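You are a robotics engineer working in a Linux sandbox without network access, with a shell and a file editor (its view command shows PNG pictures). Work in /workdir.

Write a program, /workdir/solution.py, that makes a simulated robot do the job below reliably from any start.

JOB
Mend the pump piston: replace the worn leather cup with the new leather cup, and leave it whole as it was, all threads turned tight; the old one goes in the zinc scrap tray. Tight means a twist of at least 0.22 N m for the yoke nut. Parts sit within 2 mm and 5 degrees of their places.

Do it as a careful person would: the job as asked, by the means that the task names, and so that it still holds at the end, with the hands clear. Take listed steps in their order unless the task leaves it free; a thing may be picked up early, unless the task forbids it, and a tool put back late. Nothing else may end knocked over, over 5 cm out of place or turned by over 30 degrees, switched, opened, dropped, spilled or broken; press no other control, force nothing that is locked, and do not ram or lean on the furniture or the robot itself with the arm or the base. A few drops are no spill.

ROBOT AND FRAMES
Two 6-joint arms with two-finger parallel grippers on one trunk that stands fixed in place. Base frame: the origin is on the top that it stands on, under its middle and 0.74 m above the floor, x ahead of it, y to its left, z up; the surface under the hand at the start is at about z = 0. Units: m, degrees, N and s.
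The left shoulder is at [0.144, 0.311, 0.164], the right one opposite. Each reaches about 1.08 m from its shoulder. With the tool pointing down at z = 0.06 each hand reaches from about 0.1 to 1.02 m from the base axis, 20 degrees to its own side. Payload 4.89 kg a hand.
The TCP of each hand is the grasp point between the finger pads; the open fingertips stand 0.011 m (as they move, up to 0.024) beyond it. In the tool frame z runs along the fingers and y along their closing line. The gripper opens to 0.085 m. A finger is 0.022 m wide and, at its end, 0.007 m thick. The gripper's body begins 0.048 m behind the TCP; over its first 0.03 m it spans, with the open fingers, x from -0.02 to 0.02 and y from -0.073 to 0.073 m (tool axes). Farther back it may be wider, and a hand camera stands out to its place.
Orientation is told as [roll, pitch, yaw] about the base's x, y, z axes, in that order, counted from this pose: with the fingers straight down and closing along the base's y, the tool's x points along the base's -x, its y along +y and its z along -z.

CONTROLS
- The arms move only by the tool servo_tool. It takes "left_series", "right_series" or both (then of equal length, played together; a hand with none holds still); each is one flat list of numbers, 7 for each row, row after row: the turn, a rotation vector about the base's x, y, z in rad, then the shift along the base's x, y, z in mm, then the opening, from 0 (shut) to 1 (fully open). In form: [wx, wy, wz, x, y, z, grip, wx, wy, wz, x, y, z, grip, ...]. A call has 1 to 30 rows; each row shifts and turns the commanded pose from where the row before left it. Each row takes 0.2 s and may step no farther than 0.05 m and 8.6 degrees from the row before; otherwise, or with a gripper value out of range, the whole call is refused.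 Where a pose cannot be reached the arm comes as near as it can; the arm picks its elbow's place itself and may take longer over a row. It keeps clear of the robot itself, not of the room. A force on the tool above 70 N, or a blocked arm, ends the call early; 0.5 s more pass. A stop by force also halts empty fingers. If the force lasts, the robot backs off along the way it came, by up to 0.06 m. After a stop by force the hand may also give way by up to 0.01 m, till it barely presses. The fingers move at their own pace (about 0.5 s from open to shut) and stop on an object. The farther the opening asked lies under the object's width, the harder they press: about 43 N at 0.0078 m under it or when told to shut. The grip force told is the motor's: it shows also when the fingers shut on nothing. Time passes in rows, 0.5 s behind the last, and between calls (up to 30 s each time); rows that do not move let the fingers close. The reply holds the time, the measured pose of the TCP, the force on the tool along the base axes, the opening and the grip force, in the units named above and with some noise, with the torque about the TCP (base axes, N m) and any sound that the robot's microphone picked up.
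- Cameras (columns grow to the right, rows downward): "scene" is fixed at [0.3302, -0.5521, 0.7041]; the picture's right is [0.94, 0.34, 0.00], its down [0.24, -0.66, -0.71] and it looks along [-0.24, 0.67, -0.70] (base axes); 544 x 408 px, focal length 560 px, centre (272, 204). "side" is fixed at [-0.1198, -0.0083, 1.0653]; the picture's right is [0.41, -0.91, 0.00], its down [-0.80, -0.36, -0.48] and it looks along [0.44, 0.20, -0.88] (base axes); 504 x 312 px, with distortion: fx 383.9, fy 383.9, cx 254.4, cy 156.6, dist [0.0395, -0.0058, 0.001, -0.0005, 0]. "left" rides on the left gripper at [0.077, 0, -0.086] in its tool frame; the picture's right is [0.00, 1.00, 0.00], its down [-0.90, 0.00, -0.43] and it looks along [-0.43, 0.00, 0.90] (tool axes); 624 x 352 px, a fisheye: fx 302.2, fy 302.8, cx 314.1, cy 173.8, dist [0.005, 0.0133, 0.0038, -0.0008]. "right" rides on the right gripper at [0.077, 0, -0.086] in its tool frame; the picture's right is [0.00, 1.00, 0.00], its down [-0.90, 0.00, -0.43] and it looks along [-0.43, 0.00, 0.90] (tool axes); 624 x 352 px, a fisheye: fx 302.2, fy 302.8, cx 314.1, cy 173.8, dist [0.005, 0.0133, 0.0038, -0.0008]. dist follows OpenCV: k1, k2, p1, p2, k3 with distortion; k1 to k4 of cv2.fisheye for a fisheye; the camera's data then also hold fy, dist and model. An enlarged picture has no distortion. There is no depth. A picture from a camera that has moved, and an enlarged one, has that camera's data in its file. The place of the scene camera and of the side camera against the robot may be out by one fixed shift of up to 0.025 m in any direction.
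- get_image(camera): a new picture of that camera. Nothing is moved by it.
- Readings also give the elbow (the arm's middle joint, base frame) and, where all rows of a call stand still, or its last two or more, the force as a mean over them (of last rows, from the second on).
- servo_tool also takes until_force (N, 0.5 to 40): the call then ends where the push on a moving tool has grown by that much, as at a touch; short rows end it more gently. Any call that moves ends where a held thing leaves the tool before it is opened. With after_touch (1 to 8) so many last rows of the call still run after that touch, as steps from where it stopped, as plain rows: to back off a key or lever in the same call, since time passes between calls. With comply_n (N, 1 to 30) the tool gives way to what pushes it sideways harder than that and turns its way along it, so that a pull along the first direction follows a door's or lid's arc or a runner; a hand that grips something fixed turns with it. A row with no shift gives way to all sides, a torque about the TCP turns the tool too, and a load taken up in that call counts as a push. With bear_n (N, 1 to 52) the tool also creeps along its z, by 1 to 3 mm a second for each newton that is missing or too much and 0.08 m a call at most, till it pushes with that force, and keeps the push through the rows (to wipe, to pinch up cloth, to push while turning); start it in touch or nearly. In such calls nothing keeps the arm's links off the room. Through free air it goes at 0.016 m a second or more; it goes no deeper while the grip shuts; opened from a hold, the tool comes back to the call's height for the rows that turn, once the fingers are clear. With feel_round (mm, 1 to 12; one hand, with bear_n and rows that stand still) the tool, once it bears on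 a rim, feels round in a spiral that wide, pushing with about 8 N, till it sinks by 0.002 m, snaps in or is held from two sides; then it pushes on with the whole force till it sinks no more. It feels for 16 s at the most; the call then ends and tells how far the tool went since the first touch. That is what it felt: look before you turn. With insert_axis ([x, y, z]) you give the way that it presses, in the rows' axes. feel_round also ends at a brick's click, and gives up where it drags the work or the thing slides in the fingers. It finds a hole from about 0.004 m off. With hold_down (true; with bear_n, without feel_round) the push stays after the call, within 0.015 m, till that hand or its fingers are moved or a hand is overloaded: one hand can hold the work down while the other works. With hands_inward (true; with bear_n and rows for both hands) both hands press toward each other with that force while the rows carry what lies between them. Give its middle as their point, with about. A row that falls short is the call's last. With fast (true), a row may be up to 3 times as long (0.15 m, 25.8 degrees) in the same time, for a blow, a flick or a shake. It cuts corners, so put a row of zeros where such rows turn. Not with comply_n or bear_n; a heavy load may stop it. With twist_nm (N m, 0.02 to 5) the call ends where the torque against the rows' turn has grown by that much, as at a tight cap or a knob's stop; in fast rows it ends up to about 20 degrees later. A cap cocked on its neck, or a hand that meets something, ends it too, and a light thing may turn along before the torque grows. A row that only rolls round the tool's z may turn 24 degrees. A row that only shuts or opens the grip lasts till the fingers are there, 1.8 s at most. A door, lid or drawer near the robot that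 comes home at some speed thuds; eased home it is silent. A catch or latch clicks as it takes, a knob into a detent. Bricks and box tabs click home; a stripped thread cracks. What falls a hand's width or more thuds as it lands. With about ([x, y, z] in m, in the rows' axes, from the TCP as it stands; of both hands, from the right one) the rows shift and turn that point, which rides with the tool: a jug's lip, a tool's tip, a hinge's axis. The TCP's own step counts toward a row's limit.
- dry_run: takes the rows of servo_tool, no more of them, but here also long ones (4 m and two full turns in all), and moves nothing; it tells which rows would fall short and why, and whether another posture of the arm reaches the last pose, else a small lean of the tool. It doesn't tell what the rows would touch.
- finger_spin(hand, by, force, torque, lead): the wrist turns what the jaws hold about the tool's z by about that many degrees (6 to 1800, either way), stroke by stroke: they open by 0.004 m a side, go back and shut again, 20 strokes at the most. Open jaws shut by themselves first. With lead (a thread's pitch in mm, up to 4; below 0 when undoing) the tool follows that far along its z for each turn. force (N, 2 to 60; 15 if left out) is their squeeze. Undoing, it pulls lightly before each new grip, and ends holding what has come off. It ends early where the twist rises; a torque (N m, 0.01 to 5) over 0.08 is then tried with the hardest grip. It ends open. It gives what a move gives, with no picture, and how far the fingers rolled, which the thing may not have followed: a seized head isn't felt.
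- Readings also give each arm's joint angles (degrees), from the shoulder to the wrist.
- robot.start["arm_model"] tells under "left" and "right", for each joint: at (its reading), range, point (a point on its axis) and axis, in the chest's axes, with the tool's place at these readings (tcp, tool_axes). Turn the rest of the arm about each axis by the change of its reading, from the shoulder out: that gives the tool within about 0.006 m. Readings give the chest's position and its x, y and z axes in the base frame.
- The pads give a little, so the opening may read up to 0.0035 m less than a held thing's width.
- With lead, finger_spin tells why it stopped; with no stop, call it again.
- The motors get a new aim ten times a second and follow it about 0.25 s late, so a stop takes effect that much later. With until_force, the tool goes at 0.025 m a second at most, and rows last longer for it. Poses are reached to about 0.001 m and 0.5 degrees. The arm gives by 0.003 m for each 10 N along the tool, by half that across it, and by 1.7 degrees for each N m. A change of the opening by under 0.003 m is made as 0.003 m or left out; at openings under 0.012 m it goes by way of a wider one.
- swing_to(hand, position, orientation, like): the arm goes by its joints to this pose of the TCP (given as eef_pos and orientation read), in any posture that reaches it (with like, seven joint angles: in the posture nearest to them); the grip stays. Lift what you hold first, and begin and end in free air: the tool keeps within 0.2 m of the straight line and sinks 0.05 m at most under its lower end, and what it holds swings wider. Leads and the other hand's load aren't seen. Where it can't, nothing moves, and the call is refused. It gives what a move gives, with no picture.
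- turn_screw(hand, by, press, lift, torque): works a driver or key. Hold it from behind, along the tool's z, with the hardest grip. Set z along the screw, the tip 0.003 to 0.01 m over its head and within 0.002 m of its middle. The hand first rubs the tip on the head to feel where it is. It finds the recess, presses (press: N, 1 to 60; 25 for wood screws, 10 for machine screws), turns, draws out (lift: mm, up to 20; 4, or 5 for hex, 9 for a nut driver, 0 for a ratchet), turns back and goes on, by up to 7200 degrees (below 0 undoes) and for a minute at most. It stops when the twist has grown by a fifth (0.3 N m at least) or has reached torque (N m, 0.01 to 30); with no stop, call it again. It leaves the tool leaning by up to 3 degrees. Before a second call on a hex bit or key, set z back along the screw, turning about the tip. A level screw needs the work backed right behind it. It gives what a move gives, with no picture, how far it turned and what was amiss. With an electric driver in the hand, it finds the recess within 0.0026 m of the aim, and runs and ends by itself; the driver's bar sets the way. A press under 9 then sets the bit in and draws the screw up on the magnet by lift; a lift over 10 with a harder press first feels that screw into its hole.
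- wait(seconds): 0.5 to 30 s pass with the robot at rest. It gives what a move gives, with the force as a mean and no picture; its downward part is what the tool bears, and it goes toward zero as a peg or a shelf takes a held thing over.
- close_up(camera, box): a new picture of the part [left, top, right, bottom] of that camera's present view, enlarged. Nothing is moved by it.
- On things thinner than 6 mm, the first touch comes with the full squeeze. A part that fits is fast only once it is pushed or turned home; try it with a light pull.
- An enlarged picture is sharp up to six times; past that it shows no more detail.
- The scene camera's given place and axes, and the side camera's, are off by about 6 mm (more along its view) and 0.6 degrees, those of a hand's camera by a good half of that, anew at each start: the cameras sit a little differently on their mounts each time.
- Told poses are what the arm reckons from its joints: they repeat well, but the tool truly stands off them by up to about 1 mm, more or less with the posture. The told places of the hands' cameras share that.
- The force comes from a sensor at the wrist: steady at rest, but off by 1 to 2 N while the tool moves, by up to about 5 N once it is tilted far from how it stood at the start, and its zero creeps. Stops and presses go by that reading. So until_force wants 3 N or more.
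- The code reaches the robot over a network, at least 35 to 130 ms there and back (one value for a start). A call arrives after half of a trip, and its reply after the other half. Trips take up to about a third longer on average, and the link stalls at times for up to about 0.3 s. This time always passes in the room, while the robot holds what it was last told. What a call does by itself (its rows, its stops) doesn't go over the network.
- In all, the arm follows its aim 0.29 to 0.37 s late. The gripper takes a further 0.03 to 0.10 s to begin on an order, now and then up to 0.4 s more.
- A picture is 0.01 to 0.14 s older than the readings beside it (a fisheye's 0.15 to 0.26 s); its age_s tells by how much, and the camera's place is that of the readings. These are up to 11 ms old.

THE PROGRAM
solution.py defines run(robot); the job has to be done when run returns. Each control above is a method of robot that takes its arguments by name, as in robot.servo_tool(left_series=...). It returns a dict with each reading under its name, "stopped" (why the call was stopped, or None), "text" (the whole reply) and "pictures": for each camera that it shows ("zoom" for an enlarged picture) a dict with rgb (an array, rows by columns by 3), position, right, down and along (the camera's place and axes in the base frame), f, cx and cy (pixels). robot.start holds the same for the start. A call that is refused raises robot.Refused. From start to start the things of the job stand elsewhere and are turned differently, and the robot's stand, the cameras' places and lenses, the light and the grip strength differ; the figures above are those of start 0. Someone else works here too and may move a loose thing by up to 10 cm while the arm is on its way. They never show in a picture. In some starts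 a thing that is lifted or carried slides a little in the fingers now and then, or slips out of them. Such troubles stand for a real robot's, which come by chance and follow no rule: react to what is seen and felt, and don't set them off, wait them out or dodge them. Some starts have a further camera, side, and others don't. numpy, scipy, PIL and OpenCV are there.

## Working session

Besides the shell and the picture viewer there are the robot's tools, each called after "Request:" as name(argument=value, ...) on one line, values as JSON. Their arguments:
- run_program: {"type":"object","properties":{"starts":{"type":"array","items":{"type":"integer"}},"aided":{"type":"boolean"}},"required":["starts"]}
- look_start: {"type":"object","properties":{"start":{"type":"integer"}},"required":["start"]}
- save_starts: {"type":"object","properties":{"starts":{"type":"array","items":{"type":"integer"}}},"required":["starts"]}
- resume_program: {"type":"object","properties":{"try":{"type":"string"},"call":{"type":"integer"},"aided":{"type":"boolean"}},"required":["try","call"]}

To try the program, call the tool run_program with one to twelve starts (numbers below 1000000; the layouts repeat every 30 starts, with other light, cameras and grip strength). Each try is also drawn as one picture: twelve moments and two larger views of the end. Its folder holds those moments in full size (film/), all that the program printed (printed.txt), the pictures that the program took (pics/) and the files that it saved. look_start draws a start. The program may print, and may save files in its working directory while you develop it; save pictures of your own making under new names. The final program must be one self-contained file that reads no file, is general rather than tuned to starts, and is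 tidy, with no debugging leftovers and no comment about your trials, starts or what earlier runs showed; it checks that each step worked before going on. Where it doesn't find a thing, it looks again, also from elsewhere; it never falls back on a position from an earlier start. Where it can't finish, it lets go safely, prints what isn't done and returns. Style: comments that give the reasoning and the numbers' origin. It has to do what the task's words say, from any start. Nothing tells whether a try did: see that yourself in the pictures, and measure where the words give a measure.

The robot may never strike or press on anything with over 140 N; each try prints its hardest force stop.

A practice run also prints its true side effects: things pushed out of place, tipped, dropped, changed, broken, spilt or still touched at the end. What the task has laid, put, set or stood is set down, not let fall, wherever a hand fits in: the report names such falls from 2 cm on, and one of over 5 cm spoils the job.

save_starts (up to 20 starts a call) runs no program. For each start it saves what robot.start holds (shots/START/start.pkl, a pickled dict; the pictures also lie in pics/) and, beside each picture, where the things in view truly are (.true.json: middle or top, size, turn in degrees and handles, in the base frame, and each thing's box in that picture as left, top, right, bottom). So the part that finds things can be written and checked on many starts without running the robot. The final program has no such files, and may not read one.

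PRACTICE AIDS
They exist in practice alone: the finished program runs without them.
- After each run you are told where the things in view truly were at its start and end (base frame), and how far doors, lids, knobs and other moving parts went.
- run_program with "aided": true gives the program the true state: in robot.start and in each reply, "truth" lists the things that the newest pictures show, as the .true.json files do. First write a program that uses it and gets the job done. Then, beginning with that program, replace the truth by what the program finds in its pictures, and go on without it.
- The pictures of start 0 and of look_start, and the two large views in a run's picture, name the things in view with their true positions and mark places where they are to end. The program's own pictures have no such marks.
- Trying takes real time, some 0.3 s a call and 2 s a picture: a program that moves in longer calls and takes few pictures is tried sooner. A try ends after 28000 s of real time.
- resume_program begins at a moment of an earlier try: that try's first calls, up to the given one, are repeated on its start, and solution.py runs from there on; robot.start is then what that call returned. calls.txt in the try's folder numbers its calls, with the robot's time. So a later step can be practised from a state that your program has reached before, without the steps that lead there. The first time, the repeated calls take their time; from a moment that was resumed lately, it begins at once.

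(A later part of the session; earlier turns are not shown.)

```bash
cd /workdir && cat src/f_job.py
```

```text
# ---------------------------------------------------------------------------------------------
# Looking, reaching and carrying
# ---------------------------------------------------------------------------------------------

# Places from which a hand camera sees the working patch; leaning the hand by 25 degrees would
# point the camera straight down. From each, fingers and tall things hide another part of the bench.
OUTLOOKS = [place(xy, HIGH, pitch=pitch) for xy, pitch in (
    ((0.3, 0.05), 20), ((0.3, -0.1), 32), ((0.3, 0.13), 32), ((0.44, 0), 15), ((0.22, 0), 15))]

GENTLY = {"until_force": 4, "step": 3 * MM}  # just over the force sensor's drift in motion

# How far the hand may lean about its closing line to stand a fallen part up again. Toward the
# camera's side (below 0) the camera would come too near the bench beyond that.
LEANS = np.arange(-40, 81, 10)


def askew(part, axes):
    """The angle by which a part is off its right way up. The worn cup may lie either way."""
    tilt = Pose(None, axes).tilt
    return min(tilt, 180 - tilt) if part is WORN else tilt


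def extent(part, pose, grasp):
    """From where to where a part reaches along the closing line of a hand at the pose grasp."""
    along = (grasp.inverse() @ pose).apply(part.shape.points)[:, 1]
    return along.min(), along.max()


def grasps(part, pose):
    """The poses of the hand in which the fingers could close on a part that lies at this pose."""
    standing = pose.tilt < 35
    found = [pose @ upright((0, 0), part.grip, yaw)  # along its axis, as it goes onto the piston
             for yaw in range(0, 360, 90 if part.period else 20) if standing]
    bearing = np.degrees(np.arctan2(pose.axes[1, 2], pose.axes[0, 2]))
    for yaw, lean in product(range(0, 360, 15), LEANS):  # from all sides, 11 mm up the pads
        grasp = Pose(pose.apply(part.waist * UP), turn(0, lean, bearing + yaw))
        if not standing or (grasp.inverse() @ pose).tilt > 15:
            found.append(grasp @ upright((0, np.mean(extent(part, pose, grasp))), 0.011))
    # Where the fingertips would touch the bench, the hand stays back along its own axis.
    tips = np.array([(x, y, -TIP) for x in (-0.011, 0.011) for y in (-0.03, 0.03)])
    return [grasp @ upright((0, 0), max(MM - grasp.apply(tips)[:, 2].min(), 0) / grasp.axes[2, 2])
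            for grasp in found]


def awkwardness(part, pose, grasp):
    """Best is a grasp that needs no second one, then one that lets the part be stood up."""
    held = grasp.axes.T @ pose.axes
    remaining = min(askew(part, turn(pitch=lean) @ held) for lean in LEANS)
    # Unless the pads close across its axis, or from end to end of a metal part, it will swivel.
    along = abs(held[1, 2])
    swivel = along if part in (WORN, NEW) else min(along, np.hypot(*held[1, :2]))
    off_lugs = part.period and abs(held[1, 1]) < 0.7
    return (2 * (askew(part, held) > 12) + remaining / 40 + 4 * swivel + grasp.tilt / 100
            + 0.1 * off_lugs)


class Workplace:
    """Both hands, what is known of the things, and the means to find and to carry them."""

    def __init__(self, robot):
        self.robot = robot
        self.hand, self.idle = Hand(robot, "right"), Hand(robot, "left")
        self.stack = [WORN, RING, NUT]  # the parts on the piston, from the bottom up
        self.piston = None              # its pose; the yaw is that of the nut
        self.where = {}                 # the poses of the loose things, as last seen
        self.bare = np.zeros(Overhead.SIZE[::-1], bool)  # what has been seen to be bare bench
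        self.scout = None               # the hand that saw it so,
        self.earlier = {}               # and its pictures, by outlook
        self.tour = deque(enumerate(OUTLOOKS))
        self.blocked = []               # places at which the hand has met something
        self.held = None                # the part in the fingers,
        self.grasp = None               # and its pose in the hand's frame

    # Moving

    def feel(self, *way, **options):
        """A move of the working hand that may end at a touch; tells whether it did."""
        stop = self.hand.move(*way, **options)
        if self.held and not self.hand.holding:
            part, self.held = self.held, None
            raise Setback(f"the {part.name} has left the fingers")
        return bool(stop)

    def go(self, *way, **options):
        """A move that ought to meet nothing."""
        if self.feel(*way, **options):
            self.blocked.append(self.hand.aim)
            raise Setback("the hand was stopped on its way")

    def travel(self, end):
        self.go(*self.hand.way_to(end), pause=2)  # a picture is up to 0.26 s old: stand still first

    def come_back(self):
        """Bring the hand over the piston, from where all the longer ways begin."""
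        if self.piston:
            hub = self.over_piston(self.hand.aim[5])
            if np.linalg.norm((hub - self.hand.aim)[:3]) > 0.05 and self.hand.reaches(hub):
                self.travel(hub)

    def over_piston(self, yaw):
        axis = self.piston.p if self.hand.axis is None else self.hand.axis
        heading = self.hand.heading(axis)
        return place(axis, TRAVEL, np.clip(yaw, heading - 100, heading + 100))

    def use(self, hand):
        """Make this the working hand, with the other arm parked."""
        if hand is not self.hand:
            self.come_back()
            self.go(*self.hand.way_round(PARKED))
            self.hand, self.idle = hand, self.hand
            self.go(*hand.way_round(30))

    def hands_for(self, *points):
        """The hands to ask. An arm is cramped within 0.25 m of its foot, so there it comes last."""
        return sorted([self.hand, self.idle],
                      key=lambda hand: min(apart(point, hand.foot) for point in points) < 0.25)

    def arrange(self, hands, options, room):
        """Ask the hands in turn for one of the options (cost, pose of the hand, opening): first
        for a good one with room for later corrections, then for any that will do."""
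        for (margin, leeway), hand in product(((1.5, 6 * MM), (6, 2 * MM)), hands):
            self.use(hand)
            if hand.axis is None:
                self.calibrate()
            if hand.aim[2] > TRAVEL + 0.05:
                self.come_back()
            where = self.choose(options, room, margin, leeway)
            if where is not None:
                return where
        raise OutOfReach("no arm reaches the place")

    def choose(self, options, room, margin, leeway):
        """The place of the cheapest option in reach, if that is within a margin of the best."""
        shifts = leeway * np.r_[np.eye(6)[:2], -np.eye(6)[:2]]
        hand, ranked, refused = self.hand, [], []
        for cost, pose, opening in options:
            where = hand.place_of(pose)
            if abs(where[5] - hand.heading(where)) < WRIST_RANGE:
                cost += hand.crowding(pose, opening, room) + abs(where[5] - hand.aim[5]) / 3000
                ranked.append((cost + sum(alike(where, met, 50) for met in self.blocked), where))
        ranked.sort(key=lambda item: item[0])
        for cost, where in ranked:
            if cost >= ranked[0][0] + margin:
                break
            if not any(alike(where, other, 5 + len(refused) / 4) for other in refused):
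                if all(hand.reaches(where + shift) for shift in shifts):
                    return where
                refused.append(where)
        return None

    def solids(self, without=None):
        """The job's own things as (shape, pose)."""
        loose = [(thing.shape, pose) for thing, pose in self.where.items() if thing is not without]
        return [(VICE, upright(self.piston.p)), (piston(self.stack).shape, self.piston)] + loose

    def room(self):
        return Room(self.bare, [(POST, ORIGIN)] + self.solids())

    # Looking

    def judge(self, view, thing, fit, sure=SURE):
        """The pose of a fit, or None if that isn't the thing."""
        support, pose = fit
        if support < sure or (isinstance(thing, Part) and not has_colour(view, thing, pose)):
            return None
        # Before its calibration a camera's height may be out by over 1 cm.
        on_bench = self.hand.axis is None or abs(pose.p[2]) < 2.5 * MM or thing is TRAY
        return upright(pose.p, 0, pose.yaw) if on_bench and pose.tilt < 4 else pose

    def look(self, thing, guess, radius=12 * MM):
        """The thing's pose from an enlarged picture, or None if it isn't near the guess."""
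        view = self.hand.picture(guess.apply(thing.shape.middle), thing.shape.radius + radius)
        depth = 15 * MM if self.hand.axis is None else 5 * MM
        return self.judge(view, thing, match(view, thing, guess, radius, depth))

    def look_for_fallen(self, part, point):
        """The pose of a part that has fallen to this point, or None."""
        view = self.hand.picture(point, part.shape.radius + 0.028)
        fit = match_fallen(view, part, point)
        # Since something has appeared here, less support than usual will do for a plain pose.
        pose = self.judge(view, part, fit, SURE - 0.08)
        if fit.support < 0.7 and self.room().at(point[None])[0] < part.shape.radius:
            propped = match_fallen(view, part, point, STUD_TOP)
            gap = self.room().at(propped.pose.apply(part.shape.points)).min()
            if propped.support > fit.support + 0.05 and gap < 0.015:
                pose = self.judge(view, part, propped) or pose
        return pose

    def outlooks(self):
        """Go to each outlook in turn; yields its number and the picture taken there."""
        if self.hand.aim[2] < HIGH - 0.05:
            self.come_back()
        if not self.held:
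            self.use(self.scout or self.hand)
            self.hand.opening = WIDE_OPEN
        for number, outlook in self.tour:
            if self.hand.reaches(outlook):
                self.travel(outlook)
                yield number, Overhead(self.hand.picture())

    def map_bench(self):
        """Note which of the bench is bare, and keep the pictures to compare later ones with."""
        self.scout = self.hand
        for number, overhead in self.outlooks():
            if not self.earlier:  # what was found before the calibration is a little off
                self.where = {thing: self.look(thing, pose, 0.02) or pose
                              for thing, pose in self.where.items()}
            self.earlier[number] = overhead
            self.bare |= overhead.bare | overhead.near(self.solids(), 12 * MM)  # with shadows

    def sightings(self, thing):
        """Look for a thing in one likely place after the other; yields what each look finds."""
        may_have_fallen = isinstance(thing, Part) and self.earlier
        for number, overhead in self.outlooks():
            for guess in overhead.guesses(thing)[:3]:
                yield self.look(thing, guess)
            if may_have_fallen and number in self.earlier:
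                # A part on its side is easily taken for something else. So it only counts where
                # there was room for it, and where most of what it covers looks new.
                known = self.solids(TRAY)[2:] + [(piston([WORN, RING, NUT]).shape, self.piston)]
                new = overhead.change(self.earlier[number]) * self.bare
                new[overhead.near(known, 3 * MM)] = 0
                for point in islice(overhead.peaks(new, 0.015, 0.25), 5):
                    pose = self.look_for_fallen(thing, point)
                    if pose and np.mean(new[overhead.covered(thing.shape, pose)] > 0) > 0.55:
                        yield pose
        for side in (-60, 60) if may_have_fallen else ():  # it may hang askew on the piston
            self.travel(self.over_piston(self.hand.heading(self.piston.p) + side))
            yield self.look_for_fallen(thing, self.piston.p + STUD_TOP * UP)

    def find(self, thing):
        pose = next(filter(None, self.sightings(thing)), None)
        if pose is None:
            raise OutOfReach(f"the {thing.name} is not to be seen")
        return pose

    def calibrate(self):
        """Learn how the camera sits on this hand, and where the piston's axis is.

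        An error in the camera's place turns with the hand while the piston stays, so pictures
        from three sides and two heights tell the one from the other.
        """
        hand, whole, views, fits = self.hand, piston(self.stack), [], []
        hand.opening = WIDE_OPEN
        for z, yaw in ((0.21, 90), (TRAVEL, 90), (TRAVEL, 0), (TRAVEL, -90), (0.21, -90)):
            self.travel(place(self.piston.p, z, hand.heading(self.piston.p) + yaw))
            views.append(hand.picture(self.piston.apply(whole.shape.middle), 0.06))
            fits.append(match(views[-1], whole, self.piston, 25 * MM, 15 * MM))
        weights = np.repeat([fit.support ** 4 for fit in fits], 3)
        equations = np.concatenate([np.c_[np.eye(3)[:, :2], -view.told.axes] for view in views])
        seen = np.concatenate([fit.pose.p for fit in fits])
        x = np.linalg.lstsq(equations * weights[:, None], seen * weights, rcond=None)[0]
        for view in views:
            view.mount = Pose(x[2:], np.eye(3))
        guess = upright(x, 0, max(fits, key=lambda fit: fit.support).pose.yaw)
        support, pose = refine(views, whole.shape, guess,
                               (3, 3, 0.2, 0, 0, 3 if whole.period else 0), (3, 0.4))
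        if support < 0.75 * SURE:  # brass shows little against brass and new leather
            raise Setback("the pictures of the piston do not agree")
        self.piston = upright(pose.p, 0, pose.yaw)
        hand.mount, hand.axis = views[0].mount, self.piston.p

    def on_piston(self, part):
        """The pose of a part that sits squarely on the piston, at any height; else None."""
        seat = upright(self.hand.axis, part.seat, self.piston.yaw)
        middle = seat.apply(part.shape.middle)
        view = self.hand.picture(middle + 0.01 * UP, part.shape.radius + 0.015)
        heights = np.outer(range(30), MM * UP)
        support, pose = best_fit(view, part.shape, part.turns(seat), heights, MM,
                                 (0.3, 0.3, 3, 2, 2, 5 if part.period else 0), part.period)
        square = apart(pose.p, seat.p) < 2 * MM and pose.tilt < 6
        return pose if support > SURE and square else None

    def look_in_hand(self):
        """Measure the grasp anew, as the part may have slid or swung. Tells whether it was seen."""
        hand, part, shape, grasp = self.hand, self.held, self.held.shape, self.grasp
        if not part.period:  # a round part's y may as well be the closing line
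            spin = np.degrees(np.arctan2(-grasp.axes[1, 0], grasp.axes[1, 1]))
            grasp = grasp @ upright((0, 0), 0, spin)
        if part in (WORN, NEW):  # the leather is pressed oval
            shape = Shape(CUP * [1, min(hand.read("opening") / part.width, 1), 1])
        middle = grasp.apply(shape.middle)
        view = hand.picture(hand.pose.apply(middle), shape.radius + 0.012)
        swung = [hand.pose @ Pose(middle, turn(pitch=pitch))
                 @ Pose(grasp.p - middle, grasp.axes @ turn(yaw=spin))
                 for pitch in range(-30, 31, 5) for spin in ((-10, 0, 10) if part.period else (0,))]
        across, _, up = hand.pose.axes.T
        support, pose = best_fit(view, shape, swung, grid(12 * MM, MM, across, up), MM,
                                 (3, 3, 3, 3, 3, 3), part.period)
        if support > 0.55:  # the fingers hide some of the edges
            self.grasp = hand.pose.inverse() @ pose
        return support > 0.55

    # Carrying

    def close_on(self, part, pose):
        """Grip the part that lies between the fingers at this pose."""
        self.hand.fingers(part.squeeze)
        self.hand.send(self.hand.still(3))  # leather takes a moment to settle between the pads
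        if not self.hand.holding:
            raise Setback(f"the fingers have not closed on the {part.name}")
        grasp = self.hand.pose.inverse() @ pose
        centring = grasp.apply(part.shape.middle) * [0, 1, 0]
        self.held, self.grasp = part, Pose(grasp.p - centring, grasp.axes)

    def let_go(self):
        self.held = None
        self.hand.fingers(self.hand.read("opening") + 0.013)

    def pick_up(self, part, bound_for):
        """Take a loose part, if possible with a hand that has room where it is bound for."""
        pose = self.where.pop(part)

        def opening(grasp):
            return np.ptp(extent(part, pose, grasp)) + 0.015

        options = [(awkwardness(part, pose, grasp), grasp, opening(grasp))
                   for grasp in grasps(part, pose)]
        where = self.arrange(self.hands_for(pose.p, bound_for), options, self.room())
        hand = self.hand
        hand.opening = opening(frame(where))
        self.travel(changed(where, dz=0.065))
        # It may have been moved meanwhile: look from above, and again with the fingers round it.
        for guard in ({"until_force": 6}, GENTLY):
            pose, spot = self.look(part, pose, 15 * MM), pose.apply(part.shape.middle)
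            if pose is None:
                pose = self.look_for_fallen(part, spot)
                if pose:
                    self.where[part] = pose
                else:  # it may have been mistaken for something else: look from elsewhere first
                    self.tour.rotate(-1)
                raise Setback(f"the {part.name} does not lie as it was last seen")
            grasp = max(grasps(part, pose), key=lambda g: np.sum(g.axes * frame(where).axes))
            self.go(hand.place_of(grasp, where[5]), pause=2, **guard)
        self.close_on(part, pose)
        self.go(changed(hand.aim, dz=0.04), until_force=20)

    def set_down(self, where, spot):
        """Lay the held part on a spot, with the hand turned as at this place, and let go.
        Returns the pose in which the part is then seen, or None if it has toppled."""
        hand, part = self.hand, self.held
        self.travel(changed(where, dz=0.045))
        self.look_in_hand()
        axes = frame(where).axes @ self.grasp.axes
        if Pose(None, axes).tilt < 8:
            axes = turn(yaw=Pose(None, axes).yaw)
        end = hand.place_of(part.shape.resting(axes, spot) @ self.grasp.inverse(), where[5])
        if not self.feel(changed(end, dz=7 * MM), until_force=5):
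            self.feel(changed(end, dz=-8 * MM), **GENTLY)
        elif hand.aim[2] > end[2] + 12 * MM:
            self.blocked.append(hand.aim)
            raise Setback(f"something is in the way of the {part.name}")
        pose = hand.pose @ self.grasp
        self.let_go()
        self.go(changed(hand.aim, dz=0.06), step=0.02, pause=2)
        if pose.tilt < 45:  # it rocks down onto its foot
            pose = upright(pose.p, spot[2], pose.yaw)
        return self.look(part, pose, 15 * MM)

    def put_aside(self):
        """Set the held part on a bare spot near the piston, as nearly upright as the hand can."""
        part, room, opening = self.held, self.room(), self.hand.read("opening") + 0.013
        # A good spot is near the piston, has room for the fingers, and is not by an arm's foot.
        spots = self.piston.p + grid(0.3, 0.02)
        feet = np.min([np.linalg.norm((spots - hand.foot)[:, :2], axis=1)
                       for hand in (self.hand, self.idle)], axis=0)
        costs = (np.linalg.norm(spots - self.piston.p, axis=1) / 0.5
                 - np.minimum(room.at(spots), 0.065) / 0.04 - np.minimum(feet, 0.3) / 0.15)
        best = min(LEANS, key=lambda lean: askew(part, turn(pitch=lean) @ self.grasp.axes))
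        options = []
        for lean, yaw in product(LEANS[(LEANS * best >= 0) & (np.abs(LEANS) <= abs(best))],
                                 range(0, 360, 30)):
            axes = turn(0, lean, yaw) @ self.grasp.axes
            tilt = askew(part, axes)
            pose = part.shape.resting(axes, np.zeros(3)) @ self.grasp.inverse()
            for i in np.argsort(costs)[:100]:
                cost = costs[i] + abs(lean) / 100 + min(tilt, part.tipping) / 25
                if tilt > part.tipping:  # it will lie again: leave room to take it the other way
                    again = Pose(pose.p + spots[i], turn(0, -40 * np.sign(best), yaw))
                    cost += 3 + 2 * (tilt > 125) + min(self.hand.crowding(again, opening, room), 3)
                options.append((cost, Pose(pose.p + spots[i], pose.axes), opening))
        where = self.arrange([self.hand], options, room)
        spot = (frame(where) @ self.grasp).apply(part.shape.middle) * [1, 1, 0]
        try:
            pose = self.set_down(where, spot)
        except Setback:
            if self.held:  # whatever it met there, the next try is to go elsewhere
                row, column = np.rint(3 * room.cells(spot[None])[0, :2]).astype(int)
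                self.bare[row - 15:row + 15, column - 15:column + 15] = False
            raise
        if pose:
            self.where[part] = pose

    def track_down(self, part):
        """Find a part that has gone astray: it may have fallen onto the piston or the bench."""
        if part is self.held or part in self.stack or part in self.where:
            return
        topmost = all(part.seat > other.seat for other in self.stack)
        if topmost and apart(self.hand.aim, self.piston.p) < 0.1:
            self.hand.opening = WIDE_OPEN
            self.travel(self.over_piston(self.hand.aim[5]))
            pose = self.on_piston(part)
            if pose:
                self.stack.append(part)
                self.piston = upright(self.piston.p, 0, pose.yaw)
                return
        self.where[part] = self.find(part)

    def fetch(self, part):
        """Get a loose part squarely into the fingers, standing it up first if it has fallen."""
        for _ in range(5):  # from upside down it takes two moves, from a tight spot one more
            self.pick_up(part, self.piston.p)
            if self.grasp.tilt < 12:
                return
            self.put_aside()
            if part not in self.where:
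                self.where[part] = self.find(part)
        raise Setback(f"the {part.name} could not be stood up")
```

```bash
cd /workdir && cat src/g_steps.py
```

```text
# ---------------------------------------------------------------------------------------------
# The job
# ---------------------------------------------------------------------------------------------

PITCH = 1.5 * MM  # the stud is an M10, with a right-hand thread
LUGS = 14 * MM    # this much over their usual height the pads lie on the nut's flat lugs
# Twice the 0.22 N m asked for, as the wrist's reading flickers by some 0.2 N m under load. Not
# much more is to be had: a weak grip slides at about 0.55.
TIGHT = 0.45
STROKES = 18      # half turns: more than the 12 mm that the stud reaches into the nut can take
TRIES = 15        # for each step


def in_tray(pose, tray):
    """Whether a cup lies flat within the tray's walls."""
    x, y, z = tray.inverse().apply(pose.apply(WORN.shape.middle))
    return abs(x) < 0.03 and abs(y) < 0.04 and askew(WORN, pose.axes) < 10 and z < TRAY.height


class Job(Workplace):
    """The steps of the job. Each can be begun again from whatever a setback has left."""

    def __init__(self, robot):
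        super().__init__(robot)
        self.first_yaw = None  # how the yoke pointed before the job

    def get_ready(self):
        if self.idle.move(*self.idle.way_round(PARKED)):
            raise Setback("the idle arm was stopped on its way")
        self.piston = self.find(piston(self.stack))
        self.where = {thing: self.find(thing) for thing in (NEW, TRAY)}
        self.use(self.hands_for(self.piston.p, self.where[TRAY].p)[0])
        self.calibrate()
        self.map_bench()

    # The nut

    def round_nut(self, side, higher=0.0):
        """Bring the open fingers round the nut on the stud, in line with its lugs and with room
        for a stroke that undoes it (side -1) or does it up (1). Returns its height off its seat."""
        hand = self.hand
        middle = hand.heading(hand.axis) + 45 * side
        hand.opening = NUT.width + 0.02
        self.travel(place(hand.axis, TRAVEL, middle + wrap(self.piston.yaw - middle, 180)))
        height = self.nut_height()
        yaw = middle + wrap(self.piston.yaw - middle, 180)
        self.go(place(hand.axis, TRAVEL, yaw))
        self.go(place(hand.axis, NUT.seat + height + NUT.grip + higher, yaw), until_force=6)
        return height

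    def nut_height(self):
        pose = self.on_piston(NUT)
        if pose is None:
            self.stack.remove(NUT)
            raise Setback("the yoke nut is not seen squarely on the stud")
        self.piston = upright(self.piston.p, 0, pose.yaw)
        return pose.p[2] - NUT.seat

    def grip_nut(self):
        self.hand.fingers(NUT.squeeze)
        if not self.hand.holding:
            raise Setback("the fingers have not closed on the yoke nut")

    def turn_nut(self, by, angle=23.0, **feel):
        """Turn the gripped nut, angle degrees a row, following its thread. True if stopped."""
        hand = self.hand
        end = place(hand.axis, hand.aim[2] + by / 360 * PITCH, hand.aim[5] + by)
        return self.feel(end, angle=angle, fast=angle > 8, **feel)

    def turn_back(self, height, yaw):
        """Let go of the nut, which stands height over its seat, and turn the hand to this yaw."""
        self.hand.fingers(NUT.width + 0.011)
        self.go(place(self.hand.axis, NUT.seat + height + NUT.grip, yaw), angle=23, fast=True)

    def leave_nut(self):
        """Let go of the nut, note how it points, and lift the hand clear."""
        self.piston = upright(self.piston.p, 0, self.hand.aim[5])
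        self.let_go()
        self.go(changed(self.hand.aim, z=TRAVEL), step=0.02, pause=2)

    def thread_holds(self):
        """Pull lightly on the gripped nut; the way is well over what arm and pads give."""
        return self.feel(changed(self.hand.aim, dz=12 * MM), until_force=8, step=2 * MM)

    def unscrew(self):
        """Undo the nut by half turns, until a light pull finds it free."""
        hand = self.hand
        heading = hand.heading(hand.axis)
        height = self.round_nut(-1)
        if self.first_yaw is None:
            self.first_yaw = self.piston.yaw
        for _ in range(STROKES):
            self.grip_nut()
            rise = (heading + 90 - hand.aim[5]) / 360 * PITCH
            if height < 0.4 * MM:  # a tight nut is broken loose slowly
                self.turn_nut(40, angle=5)
            if self.turn_nut(heading + 90 - hand.aim[5]):
                raise Setback("the yoke nut does not turn")
            height += rise
            # It can't be free before it has risen by half of the stud's 12 mm in it.
            if height > 6 * MM and not self.thread_holds():
                self.held, self.grasp = NUT, upright((0, 0), -NUT.grip)
                return
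            height = min(height, 10 * MM)
            self.turn_back(height, heading - 90)
        raise Setback("the yoke nut does not come off")

    def start_nut(self):
        """Set the nut on the stud and turn it under a light push; a pull shows it has caught."""
        hand = self.hand
        # The thread is a whole number of turns long and tightening adds some 10 degrees, so from
        # this yaw the yoke ends pointing much as it did at first.
        middle = hand.heading(hand.axis) + 65
        home = self.line_up(middle + wrap(self.first_yaw + 10 - self.grasp.yaw - middle, 180))
        if not self.feel(changed(home, dz=4 * MM), until_force=5, step=2 * MM):
            raise Setback("the yoke nut does not meet the stud")
        self.go(hand.aim, hand.aim, hand.aim, changed(hand.aim, dyaw=-90), bear_n=5)
        if not self.thread_holds():
            raise Setback("the yoke nut has not caught the thread")
        self.stack.append(NUT)
        self.leave_nut()

    def run_down(self):
        """Turn the nut by half turns until it meets the ring."""
        hand = self.hand
        heading = hand.heading(hand.axis)
        height = self.round_nut(1)
        for _ in range(STROKES):
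            self.grip_nut()
            by = heading - 90 - hand.aim[5]
            height = max(height + by / 360 * PITCH, 0)
            # A stop comes 0.3 s late, so the last turn before the seat is made slowly. The free
            # nut turns with some 0.05 N m.
            if self.turn_nut(by, angle=23 if height > PITCH else 8, twist_nm=0.15):
                break
            self.turn_back(height, heading + 90)
        self.leave_nut()

    def twist(self):
        """The wrist's reading of the torque that does the nut up, as a mean of three."""
        readings = []
        for _ in range(3):
            self.hand.send(self.hand.still(2))
            readings.append(self.hand.read("wrist_torque")[2])
        return np.mean(readings)

    def pull_tight(self):
        """Turn the nut slowly until it bears, and then on degree by degree: a stop by torque would
        come at the first flicker. Tells whether it has withstood the full twist for three steps."""
        zero, twists = self.twist(), [0, 0]
        self.grip_nut()
        if self.turn_nut(-75, angle=1.5, twist_nm=0.2):
            for _ in range(12):  # each degree adds 0.05 N m or more
                self.turn_nut(-1)
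                twists.append(self.twist() - zero)
                if np.mean(twists[-3:]) > TIGHT:
                    return True
        return False

    def tighten(self):
        """Tighten the nut by its lugs: pads on the corners of its body would roll round them."""
        for _ in range(4):
            if self.round_nut(1, LUGS) > 1.2 * MM:
                break
            tight = self.pull_tight()
            self.leave_nut()
            if tight and self.nut_height() < 1.2 * MM:
                return
        raise Setback("the yoke nut does not get tight on its seat")

    def screw_on(self):
        self.track_down(NUT)
        if NUT in self.stack and self.round_nut(-1) > 1.5 * MM:
            self.lift_off(NUT)  # a nut that fell onto the stud, or jammed on it, may be cocked
        if NUT not in self.stack:
            if not self.held:
                self.fetch(NUT)
            self.start_nut()
        self.run_down()
        self.tighten()

    # Taking apart

    def lift_off(self, part, yaw=None):
        """Take the top part off the piston."""
        hand = self.hand
        if part is NUT:
            self.unscrew()
        else:
            hand.opening = part.width + 0.02
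            where = self.over_piston(hand.aim[5] if yaw is None else yaw)
            self.travel(where)
            pose = self.on_piston(part)
            if pose is None:
                self.stack.remove(part)
                raise Setback(f"the {part.name} is not seen squarely on the piston")
            self.go(changed(where, z=pose.p[2] + part.grip + 0.03))
            self.go(changed(where, z=pose.p[2] + part.grip), until_force=6)
            self.close_on(part, pose)
        self.stack.remove(part)
        self.go(changed(hand.aim, z=STUD_TOP + part.grip + 0.01), until_force=40)

    def take_off(self, part):
        """See that this part is off the piston and lies on the bench, out of the way."""
        self.track_down(part)
        if part in self.stack:
            self.lift_off(part)
        elif any(apart(self.where[part].p, pose.p) < 0.07  # where the fingers will need room
                 for pose in (self.piston, self.where[TRAY])):
            self.pick_up(part, self.piston.p)
        if self.held:
            self.put_aside()
        if part not in self.where:
            raise Setback(f"the {part.name} does not stand where it was set")

    def reach_into_tray(self, hands, grasp):
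        """The place of a hand that, holding the worn cup in this way, lays it flat in the tray."""
        floor = self.where[TRAY].p + TRAY_FLOOR * UP
        ways = [turn(0, lean, yaw) @ grasp.axes for lean in LEANS for yaw in range(0, 360, 30)]
        flattest = min(askew(WORN, axes) for axes in ways)
        options = [(askew(WORN, axes) / 12, WORN.shape.resting(axes, floor) @ grasp.inverse(),
                    WORN.width + 0.013)
                   for axes in ways if askew(WORN, axes) < flattest + 35]
        return self.arrange(hands, options, self.room())

    def scrap_worn_cup(self):
        self.track_down(WORN)
        if WORN in self.where and in_tray(self.where[WORN], self.where[TRAY]):
            return
        if WORN in self.stack:
            hands = self.hands_for(self.piston.p, self.where[TRAY].p)
            self.lift_off(WORN, self.reach_into_tray(hands, upright((0, 0), -WORN.grip))[5])
        else:
            self.pick_up(WORN, self.where[TRAY].p)
        # The tray may be moved while the hand is on its way: see that it is right below. The cup
        # hides a part of it and shades the rest, so less support than usual will do.
        for _ in range(3):
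            where = self.reach_into_tray([self.hand], self.grasp)
            self.travel(changed(where, z=TRAVEL))
            support, tray = match(self.hand.picture(), TRAY, self.where[TRAY], 0.12)
            if support > SURE / 2 and apart(tray.p, self.where[TRAY].p) < 0.015:
                pose = self.set_down(where, tray.p * [1, 1, 0] + TRAY_FLOOR * UP)
                if pose is None or not in_tray(pose, tray):
                    raise Setback("the worn cup is not seen in the tray")
                self.where[WORN] = pose
                return
            self.where[TRAY] = self.find(TRAY)
        raise Setback("the tray is not seen below the hand")

    # Putting together

    def line_up(self, yaw):
        """Bring the held part over the stud; returns the hand's place with the part on its seat."""
        hand, part = self.hand, self.held
        self.travel(place(hand.axis, STUD_TOP + part.grip + 0.024, yaw))
        if (not self.look_in_hand() or self.grasp.tilt > 12
                or np.linalg.norm(self.grasp.p + part.grip * UP) > 8 * MM):
            raise Setback(f"the {part.name} has slid too far in the fingers")
        seat = upright(hand.axis, part.seat, yaw + self.grasp.yaw)
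        home = hand.place_of(seat @ self.grasp.inverse(), yaw)
        self.go(changed(home, dz=STUD_TOP - part.seat + 4 * MM), until_force=6)
        return home

    def seated(self, part):
        """Whether the part is seen on its seat, well within the 2 mm and 5 degrees allowed."""
        pose = self.on_piston(part)
        return pose is not None and abs(pose.p[2] - part.seat) < 1.3 * MM and pose.tilt < 3

    def put_on(self, part):
        """Lower the cup or the ring over stud and boss onto its seat."""
        self.track_down(part)
        if part not in self.stack:
            self.fetch(part)
        elif self.seated(part):
            return
        else:
            self.lift_off(part)
        hand = self.hand
        home = self.line_up(self.over_piston(hand.aim[5])[5])
        self.go(changed(home, dz=BOSS_TOP - part.seat + 3 * MM), until_force=6)
        self.feel(changed(home, dz=-1.5 * MM), until_force=7, step=3 * MM)
        if hand.aim[2] > home[2] + 0.012:  # it has caught on the edge of the boss
            self.feel(hand.aim, pause=2, bear_n=8, feel_round=3)
        if hand.aim[2] > home[2] + 0.012:
            raise Setback(f"the {part.name} does not go over the boss")
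        self.let_go()
        self.stack.append(part)
        self.go(changed(hand.aim, dz=0.03), step=0.015, pause=2)
        if not self.seated(part):
            raise Setback(f"the {part.name} does not sit on its seat")

    def check_tray(self):
        """Someone else works here too: see from above that the worn cup still lies in the tray."""
        self.where.pop(WORN, None)
        self.where[TRAY] = self.find(TRAY)
        self.where[WORN] = self.find(WORN)
        self.scrap_worn_cup()

    # Setbacks

    def back_off(self):
        """Lift the hand clear, and set down what it still holds."""
        hand = self.hand
        if not self.held and hand.holding:
            self.let_go()
        clear = changed(hand.aim, z=max(hand.aim[2], TRAVEL))
        if self.feel(clear, until_force=25):  # what won't come up is held by something else
            self.let_go()
            self.go(clear, until_force=25)
        if self.held:
            self.put_aside()
        if self.scout and hand.axis is None:  # a hand can't work until it is calibrated
            self.use(self.scout)

    def persist(self, step, *arguments):
        """Do a step, beginning it again after each setback."""
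        setbacks = []
        while len(setbacks) < TRIES and sum(isinstance(s, OutOfReach) for s in setbacks) < 3:
            try:
                if setbacks:
                    self.back_off()
                step(*arguments)
                return
            except (Setback, self.robot.Refused) as setback:
                setbacks.append(setback)
                print(f"Setback: {setback}.")
        raise GiveUp(setbacks[-1])

    def withdraw(self):
        """End with empty hands, clear of everything."""
        try:
            self.back_off()
        except (Setback, self.robot.Refused):
            if self.held:  # it can't be carried off: lower it onto whatever is below
                self.hand.move(changed(self.hand.aim, z=TIP), until_force=5)
            self.let_go()
        self.hand.move(changed(self.hand.aim, z=max(self.hand.aim[2], 0.25)))


def run(robot):
    job = Job(robot)
    steps = [("find the piston, the new cup and the tray", job.get_ready),
             ("take off the yoke nut", job.take_off, NUT),
             ("take off the spreader ring", job.take_off, RING),
             ("lay the worn cup in the tray", job.scrap_worn_cup),
             ("fit the new cup", job.put_on, NEW),
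             ("put back the spreader ring", job.put_on, RING),
             ("screw the yoke nut tight", job.screw_on),
             ("check that the worn cup is still in the tray", job.check_tray)]
    try:
        while steps:
            job.persist(*steps[0][1:])
            steps.pop(0)
        print("Done: new cup fitted, ring and nut back on and tight, worn cup in the tray.")
    except GiveUp as reason:
        print(f"Gave up: {reason}. Not done: " + "; ".join(step[0] for step in steps) + ".")
    finally:
        job.withdraw()
```

Request:
run_program(starts=[70020,70051,70083,70114,70146,70177,70210,70241,70274,70305,70336,70369], aided=false)

```text
start 70020: the program ran to its end; ended at 684 s after 357 calls; force stops 0; side effects: none; picture: runs/059_start70020/film.png
truly, at the start (base frame, m): new leather cup middle [0.08, 0.118, 0.009], turned 179.0 degrees; spreader ring middle [0.2, 0.15, 0.076], turned -90.0 degrees; yoke nut middle [0.2, 0.15, 0.11], turned -90.0 degrees; worn leather cup middle [0.2, 0.15, 0.067], turned -90.0 degrees; scrap top [0.2, -0.1, 0.004], turned -90.0 degrees; tool box lid middle [0.519, 0.6, 0.167], turned to -0.0 degrees (shut 0.0, open 105.0); tool box middle [0.52, 0.6, 0.062], turned -92.0 degrees; leaflet middle [0.41, 0.151, 0.133], turned -90.0 degrees; pipe wrench middle [0.33, 0.62, 0.015], turned -84.0 degrees; oil can middle [0.42, -0.21, 0.093], turned -75.0 degrees; zinc scrap tray middle [0.2, -0.1, 0.011], turned -90.0 degrees
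truly, at the end (base frame, m): new leather cup middle [0.2, 0.15, 0.067], turned -137.0 degrees; spreader ring middle [0.199, 0.15, 0.076], turned -150.0 degrees; yoke nut middle [0.2, 0.15, 0.11], turned -85.0 degrees; worn leather cup middle [0.201, -0.101, 0.013], turned -91.0 degrees; scrap top [0.2, -0.1, 0.004], turned -90.0 degrees; oil can middle [0.42, -0.21, 0.093], turned -75.0 degrees; zinc scrap tray middle [0.2, -0.1, 0.011], turned -90.0 degrees; leaflet middle [0.41, 0.151, 0.133], turned -90.0 degrees
truly, parts that move: tool box lid turns from 0 (shut) to 105 (open) degrees: -0 at the start, -0 to -0 on the way, -0 at the end
Setback: the yoke nut does not lie as it was last seen.
Done: new cup fitted, ring and nut back on and tight, worn cup in the tray.

start 70051: the program ran to its end; ended at 518 s after 316 calls; force stops 0; side effects: none; picture: runs/059_start70051/film.png
truly, at the start (base frame, m): new leather cup middle [0.194, 0.188, 0.009], turned 179.0 degrees; spreader ring middle [0.2, 0.05, 0.076], turned -90.0 degrees; yoke nut middle [0.2, 0.05, 0.11], turned -90.0 degrees; worn leather cup middle [0.2, 0.05, 0.067], turned -90.0 degrees; scrap top [0.2, -0.2, 0.004], turned -90.0 degrees; leaflet middle [0.406, 0.045, 0.133], turned -86.0 degrees; tool box lid middle [0.519, 0.5, 0.167], turned to -0.0 degrees (shut 0.0, open 105.0); oil can middle [0.42, -0.31, 0.093], turned -75.0 degrees; tool box middle [0.52, 0.5, 0.062], turned -92.0 degrees
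truly, at the end (base frame, m): new leather cup middle [0.2, 0.049, 0.067], turned 180.0 degrees; spreader ring middle [0.2, 0.05, 0.076], turned -98.0 degrees; yoke nut middle [0.2, 0.05, 0.11], turned 90.0 degrees; worn leather cup middle [0.2, -0.201, 0.013], turned -90.0 degrees; scrap top [0.2, -0.2, 0.004], turned -90.0 degrees; leaflet middle [0.406, 0.045, 0.133], turned -86.0 degrees
truly, parts that move: tool box lid turns from 0 (shut) to 105 (open) degrees: -0 at the start, -0 to -0 on the way, -0 at the end
Done: new cup fitted, ring and nut back on and tight, worn cup in the tray.

start 70083: the program ran to its end; ended at 617 s after 348 calls; force stops 0; side effects: none; picture: runs/059_start70083/film.png
truly, at the start (base frame, m): new leather cup middle [0.195, 0.298, 0.009], turned -34.0 degrees; spreader ring middle [0.2, 0.1, 0.076], turned -90.0 degrees; yoke nut middle [0.2, 0.1, 0.11], turned -90.0 degrees; worn leather cup middle [0.2, 0.1, 0.067], turned -90.0 degrees; scrap top [0.2, -0.15, 0.004], turned -90.0 degrees; tool box lid middle [0.519, 0.55, 0.167], turned to -0.0 degrees (shut 0.0, open 105.0); leaflet middle [0.497, 0.104, 0.133], turned -84.0 degrees; tool box middle [0.52, 0.55, 0.062], turned -92.0 degrees; pipe wrench middle [0.33, 0.57, 0.015], turned -84.0 degrees; oil can middle [0.42, -0.26, 0.093], turned -75.0 degrees
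truly, at the end (base frame, m): new leather cup middle [0.2, 0.1, 0.067], turned -29.0 degrees; spreader ring middle [0.2, 0.1, 0.076], turned 136.0 degrees; yoke nut middle [0.2, 0.1, 0.11], turned 92.0 degrees; worn leather cup middle [0.2, -0.15, 0.013], turned -93.0 degrees; scrap top [0.2, -0.15, 0.004], turned -90.0 degrees; leaflet middle [0.497, 0.104, 0.133], turned -84.0 degrees; zinc scrap tray middle [0.2, -0.15, 0.011], turned -90.0 degrees
truly, parts that move: tool box lid turns from 0 (shut) to 105 (open) degrees: -0 at the start, -0 to -0 on the way, -0 at the end
Setback: the new leather cup has left the fingers.
Setback: the new leather cup has left the fingers.
Done: new cup fitted, ring and nut back on and tight, worn cup in the tray.

start 70114: the program ran to its end; ended at 562 s after 338 calls; force stops 0; side effects: none; picture: runs/059_start70114/film.png
truly, at the start (base frame, m): new leather cup middle [0.243, 0.285, 0.009], turned 166.0 degrees; spreader ring middle [0.3, 0.1, 0.076], turned -90.0 degrees; yoke nut middle [0.3, 0.1, 0.11], turned -90.0 degrees; worn leather cup middle [0.3, 0.1, 0.067], turned -90.0 degrees; scrap top [0.3, -0.15, 0.004], turned -90.0 degrees; tool box lid middle [0.619, 0.55, 0.167], turned to -0.0 degrees (shut 0.0, open 105.0); tool box middle [0.62, 0.55, 0.062], turned -92.0 degrees; pipe wrench middle [0.43, 0.57, 0.015], turned -84.0 degrees; leaflet middle [0.612, 0.101, 0.133], turned -80.0 degrees; oil can middle [0.52, -0.259, 0.093], turned -75.0 degrees; zinc scrap tray middle [0.3, -0.15, 0.011], turned -90.0 degrees
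truly, at the end (base frame, m): new leather cup middle [0.3, 0.101, 0.067], turned 166.0 degrees; spreader ring middle [0.3, 0.1, 0.076], turned 150.0 degrees; yoke nut middle [0.3, 0.1, 0.11], turned -88.0 degrees; worn leather cup middle [0.3, -0.151, 0.013], turned -91.0 degrees; scrap top [0.3, -0.15, 0.004], turned -90.0 degrees; zinc scrap tray middle [0.3, -0.15, 0.011], turned -90.0 degrees; oil can middle [0.52, -0.259, 0.093], turned -75.0 degrees
truly, parts that move: tool box lid turns from 0 (shut) to 105 (open) degrees: -0 at the start, -0 to -0 on the way, -0 at the end
Setback: the yoke nut does not lie as it was last seen.
Done: new cup fitted, ring and nut back on and tight, worn cup in the tray.

start 70146: the program ran to its end; ended at 586 s after 361 calls; force stops 0; side effects: none; picture: runs/059_start70146/film.png
truly, at the start (base frame, m): new leather cup middle [0.206, 0.169, 0.009], turned -110.0 degrees; spreader ring middle [0.3, 0.0, 0.076], turned -90.0 degrees; yoke nut middle [0.3, 0.0, 0.11], turned -90.0 degrees; worn leather cup middle [0.3, 0.0, 0.067], turned -90.0 degrees; scrap top [0.3, -0.25, 0.004], turned -90.0 degrees; leaflet middle [0.613, -0.013, 0.133], turned -91.0 degrees; oil can middle [0.52, -0.36, 0.093], turned -75.0 degrees; tool box lid middle [0.619, 0.45, 0.167], turned to -0.0 degrees (shut 0.0, open 105.0); zinc scrap tray middle [0.3, -0.25, 0.011], turned -90.0 degrees; tool box middle [0.62, 0.45, 0.062], turned -92.0 degrees
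truly, at the end (base frame, m): new leather cup middle [0.299, 0.0, 0.067], turned -109.0 degrees; spreader ring middle [0.299, 0.0, 0.076], turned 156.0 degrees; yoke nut middle [0.3, 0.0, 0.11], turned 93.0 degrees; worn leather cup middle [0.3, -0.251, 0.013], turned -91.0 degrees; scrap top [0.3, -0.25, 0.004], turned -90.0 degrees; leaflet middle [0.613, -0.013, 0.133], turned -91.0 degrees
truly, parts that move: tool box lid turns from 0 (shut) to 105 (open) degrees: -0 at the start, -0 to -0 on the way, -0 at the end
Done: new cup fitted, ring and nut back on and tight, worn cup in the tray.

start 70177: the program ran to its end; ended at 556 s after 326 calls; force stops 0; side effects: none; picture: runs/059_start70177/film.png
truly, at the start (base frame, m): new leather cup middle [0.197, 0.35, 0.009], turned -146.0 degrees; spreader ring middle [0.2, 0.1, 0.076], turned -90.0 degrees; yoke nut middle [0.2, 0.1, 0.11], turned -90.0 degrees; worn leather cup middle [0.2, 0.1, 0.067], turned -90.0 degrees; scrap top [0.2, -0.15, 0.004], turned -90.0 degrees; tool box lid middle [0.519, 0.55, 0.167], turned to -0.0 degrees (shut 0.0, open 105.0); leaflet middle [0.487, 0.086, 0.133], turned -82.0 degrees; tool box middle [0.52, 0.55, 0.062], turned -92.0 degrees; pipe wrench middle [0.33, 0.57, 0.015], turned -84.0 degrees; zinc scrap tray middle [0.2, -0.15, 0.011], turned -90.0 degrees; oil can middle [0.42, -0.26, 0.093], turned -75.0 degrees
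truly, at the end (base frame, m): new leather cup middle [0.2, 0.099, 0.067], turned -148.0 degrees; spreader ring middle [0.2, 0.1, 0.076], turned 137.0 degrees; yoke nut middle [0.2, 0.1, 0.11], turned 90.0 degrees; worn leather cup middle [0.2, -0.149, 0.013], turned -89.0 degrees; scrap top [0.2, -0.15, 0.004], turned -90.0 degrees; zinc scrap tray middle [0.2, -0.15, 0.011], turned -90.0 degrees; leaflet middle [0.487, 0.086, 0.133], turned -82.0 degrees; oil can middle [0.42, -0.26, 0.093], turned -75.0 degrees
truly, parts that move: tool box lid turns from 0 (shut) to 105 (open) degrees: -0 at the start, -0 to -0 on the way, -0 at the end
Setback: the new leather cup does not lie as it was last seen.
Done: new cup fitted, ring and nut back on and tight, worn cup in the tray.

start 70210: the program ran to its end; ended at 518 s after 321 calls; force stops 0; side effects: none; picture: runs/059_start70210/film.png
truly, at the start (base frame, m): new leather cup middle [0.14, 0.007, 0.009], turned 164.0 degrees; spreader ring middle [0.25, 0.0, 0.076], turned -90.0 degrees; yoke nut middle [0.25, 0.0, 0.11], turned -90.0 degrees; worn leather cup middle [0.25, 0.0, 0.067], turned -90.0 degrees; scrap top [0.25, -0.25, 0.004], turned -90.0 degrees; leaflet middle [0.511, -0.021, 0.133], turned -93.0 degrees; oil can middle [0.47, -0.36, 0.093], turned -75.0 degrees; wooden mallet middle [0.64, -0.45, 0.03], turned -86.0 degrees; wood varnish tin middle [0.41, -0.57, 0.059], turned -90.0 degrees; tool box lid middle [0.569, 0.45, 0.167], turned to -0.0 degrees (shut 0.0, open 105.0)
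truly, at the end (base frame, m): new leather cup middle [0.25, 0.0, 0.067], turned 114.0 degrees; spreader ring middle [0.25, 0.0, 0.076], turned -90.0 degrees; yoke nut middle [0.25, 0.0, 0.11], turned 94.0 degrees; worn leather cup middle [0.249, -0.251, 0.013], turned -89.0 degrees; scrap top [0.25, -0.25, 0.004], turned -90.0 degrees; leaflet middle [0.511, -0.021, 0.133], turned -93.0 degrees
truly, parts that move: tool box lid turns from 0 (shut) to 105 (open) degrees: -0 at the start, -0 to -0 on the way, -0 at the end
Done: new cup fitted, ring and nut back on and tight, worn cup in the tray.

start 70241: the program ran to its end; ended at 563 s after 326 calls; force stops 0; side effects: none; picture: runs/059_start70241/film.png
truly, at the start (base frame, m): new leather cup middle [0.331, 0.039, 0.009], turned 18.0 degrees; spreader ring middle [0.2, 0.05, 0.076], turned -90.0 degrees; yoke nut middle [0.2, 0.05, 0.11], turned -90.0 degrees; worn leather cup middle [0.2, 0.05, 0.067], turned -90.0 degrees; scrap top [0.2, -0.2, 0.004], turned -90.0 degrees; oil can middle [0.42, -0.31, 0.093], turned -75.0 degrees; leaflet middle [0.511, 0.045, 0.133], turned -98.0 degrees; wooden mallet middle [0.59, -0.4, 0.03], turned -86.0 degrees; wood varnish tin middle [0.36, -0.52, 0.059], turned -90.0 degrees; tool box lid middle [0.519, 0.5, 0.167], turned to -0.0 degrees (shut 0.0, open 105.0)
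truly, at the end (base frame, m): new leather cup middle [0.199, 0.05, 0.067], turned 18.0 degrees; spreader ring middle [0.2, 0.05, 0.076], turned 111.0 degrees; yoke nut middle [0.2, 0.05, 0.11], turned 93.0 degrees; worn leather cup middle [0.2, -0.201, 0.013], turned -91.0 degrees; scrap top [0.2, -0.2, 0.004], turned -90.0 degrees; leaflet middle [0.511, 0.045, 0.133], turned -98.0 degrees
truly, parts that move: tool box lid turns from 0 (shut) to 105 (open) degrees: -0 at the start, -0 to -0 on the way, -0 at the end
Done: new cup fitted, ring and nut back on and tight, worn cup in the tray.

start 70274: the program ran to its end; ended at 528 s after 318 calls; force stops 0; side effects: none; picture: runs/059_start70274/film.png
truly, at the start (base frame, m): new leather cup middle [0.147, 0.228, 0.009], turned -57.0 degrees; spreader ring middle [0.3, 0.15, 0.076], turned -90.0 degrees; yoke nut middle [0.3, 0.15, 0.11], turned -90.0 degrees; worn leather cup middle [0.3, 0.15, 0.067], turned -90.0 degrees; scrap top [0.3, -0.1, 0.004], turned -90.0 degrees; tool box lid middle [0.619, 0.6, 0.167], turned to -0.0 degrees (shut 0.0, open 105.0); leaflet middle [0.609, 0.152, 0.133], turned -95.0 degrees; oil can middle [0.52, -0.21, 0.093], turned -75.0 degrees; tool box middle [0.62, 0.6, 0.062], turned -92.0 degrees; pipe wrench middle [0.43, 0.62, 0.015], turned -84.0 degrees; zinc scrap tray middle [0.3, -0.1, 0.011], turned -90.0 degrees
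truly, at the end (base frame, m): new leather cup middle [0.3, 0.149, 0.067], turned -58.0 degrees; spreader ring middle [0.3, 0.15, 0.076], turned 150.0 degrees; yoke nut middle [0.3, 0.15, 0.11], turned -85.0 degrees; worn leather cup middle [0.299, -0.102, 0.013], turned -91.0 degrees; scrap top [0.3, -0.1, 0.004], turned -90.0 degrees; zinc scrap tray middle [0.3, -0.1, 0.011], turned -90.0 degrees; leaflet middle [0.609, 0.152, 0.133], turned -95.0 degrees
truly, parts that move: tool box lid turns from 0 (shut) to 105 (open) degrees: -0 at the start, -0 to -0 on the way, -0 at the end
Done: new cup fitted, ring and nut back on and tight, worn cup in the tray.

start 70305: the program ran to its end; ended at 553 s after 334 calls; force stops 0; side effects: none; picture: runs/059_start70305/film.png
truly, at the start (base frame, m): new leather cup middle [0.215, -0.103, 0.009], turned 21.0 degrees; spreader ring middle [0.3, -0.05, 0.076], turned -90.0 degrees; yoke nut middle [0.3, -0.05, 0.11], turned -90.0 degrees; worn leather cup middle [0.3, -0.05, 0.067], turned -90.0 degrees; scrap top [0.3, -0.3, 0.004], turned -90.0 degrees; leaflet middle [0.575, -0.033, 0.133], turned -92.0 degrees; oil can middle [0.52, -0.409, 0.093], turned -75.0 degrees; wood varnish tin middle [0.46, -0.62, 0.059], turned -90.0 degrees; wooden mallet middle [0.69, -0.5, 0.03], turned -86.0 degrees; tool box lid middle [0.619, 0.4, 0.167], turned to -0.0 degrees (shut 0.0, open 105.0)
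truly, at the end (base frame, m): new leather cup middle [0.299, -0.05, 0.067], turned 22.0 degrees; spreader ring middle [0.3, -0.05, 0.076], turned -91.0 degrees; yoke nut middle [0.3, -0.05, 0.11], turned -88.0 degrees; worn leather cup middle [0.3, -0.301, 0.013], turned -91.0 degrees; scrap top [0.3, -0.3, 0.004], turned -90.0 degrees; leaflet middle [0.575, -0.033, 0.133], turned -92.0 degrees
truly, parts that move: tool box lid turns from 0 (shut) to 105 (open) degrees: -0 at the start, -0 to -0 on the way, -0 at the end
Done: new cup fitted, ring and nut back on and tight, worn cup in the tray.

start 70336: the program ran to its end; ended at 536 s after 330 calls; force stops 0; side effects: none; picture: runs/059_start70336/film.png
truly, at the start (base frame, m): new leather cup middle [0.229, 0.258, 0.009], turned -141.0 degrees; spreader ring middle [0.3, 0.1, 0.076], turned -90.0 degrees; yoke nut middle [0.3, 0.1, 0.11], turned -90.0 degrees; worn leather cup middle [0.3, 0.1, 0.067], turned -90.0 degrees; scrap top [0.3, -0.15, 0.004], turned -90.0 degrees; tool box lid middle [0.619, 0.55, 0.167], turned to -0.0 degrees (shut 0.0, open 105.0); tool box middle [0.62, 0.55, 0.062], turned -92.0 degrees; leaflet middle [0.59, 0.102, 0.133], turned -102.0 degrees; pipe wrench middle [0.43, 0.57, 0.015], turned -84.0 degrees; oil can middle [0.52, -0.26, 0.093], turned -75.0 degrees
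truly, at the end (base frame, m): new leather cup middle [0.3, 0.1, 0.067], turned -141.0 degrees; spreader ring middle [0.3, 0.1, 0.076], turned 120.0 degrees; yoke nut middle [0.3, 0.1, 0.11], turned -88.0 degrees; worn leather cup middle [0.3, -0.151, 0.013], turned -90.0 degrees; scrap top [0.3, -0.15, 0.004], turned -90.0 degrees; leaflet middle [0.59, 0.102, 0.133], turned -102.0 degrees; zinc scrap tray middle [0.3, -0.15, 0.011], turned -90.0 degrees
truly, parts that move: tool box lid turns from 0 (shut) to 105 (open) degrees: -0 at the start, -0 to -0 on the way, -0 at the end
Done: new cup fitted, ring and nut back on and tight, worn cup in the tray.

start 70369: the program ran to its end; ended at 571 s after 325 calls; force stops 0; side effects: none; picture: runs/059_start70369/film.png
truly, at the start (base frame, m): new leather cup middle [0.313, 0.125, 0.009], turned 177.0 degrees; spreader ring middle [0.25, -0.05, 0.076], turned -90.0 degrees; yoke nut middle [0.25, -0.05, 0.11], turned -90.0 degrees; worn leather cup middle [0.25, -0.05, 0.067], turned -90.0 degrees; scrap top [0.25, -0.3, 0.004], turned -90.0 degrees; leaflet middle [0.494, -0.078, 0.133], turned -86.0 degrees; oil can middle [0.47, -0.41, 0.093], turned -75.0 degrees; tool box lid middle [0.569, 0.4, 0.167], turned to -0.0 degrees (shut 0.0, open 105.0)
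truly, at the end (base frame, m): new leather cup middle [0.249, -0.05, 0.067], turned 177.0 degrees; spreader ring middle [0.25, -0.05, 0.076], turned 68.0 degrees; yoke nut middle [0.25, -0.05, 0.11], turned -86.0 degrees; worn leather cup middle [0.251, -0.301, 0.013], turned -147.0 degrees; scrap top [0.25, -0.3, 0.004], turned -90.0 degrees; leaflet middle [0.494, -0.078, 0.133], turned -86.0 degrees
truly, parts that move: tool box lid turns from 0 (shut) to 105 (open) degrees: -0 at the start, -0 to -0 on the way, -0 at the end
Done: new cup fitted, ring and nut back on and tight, worn cup in the tray.
```

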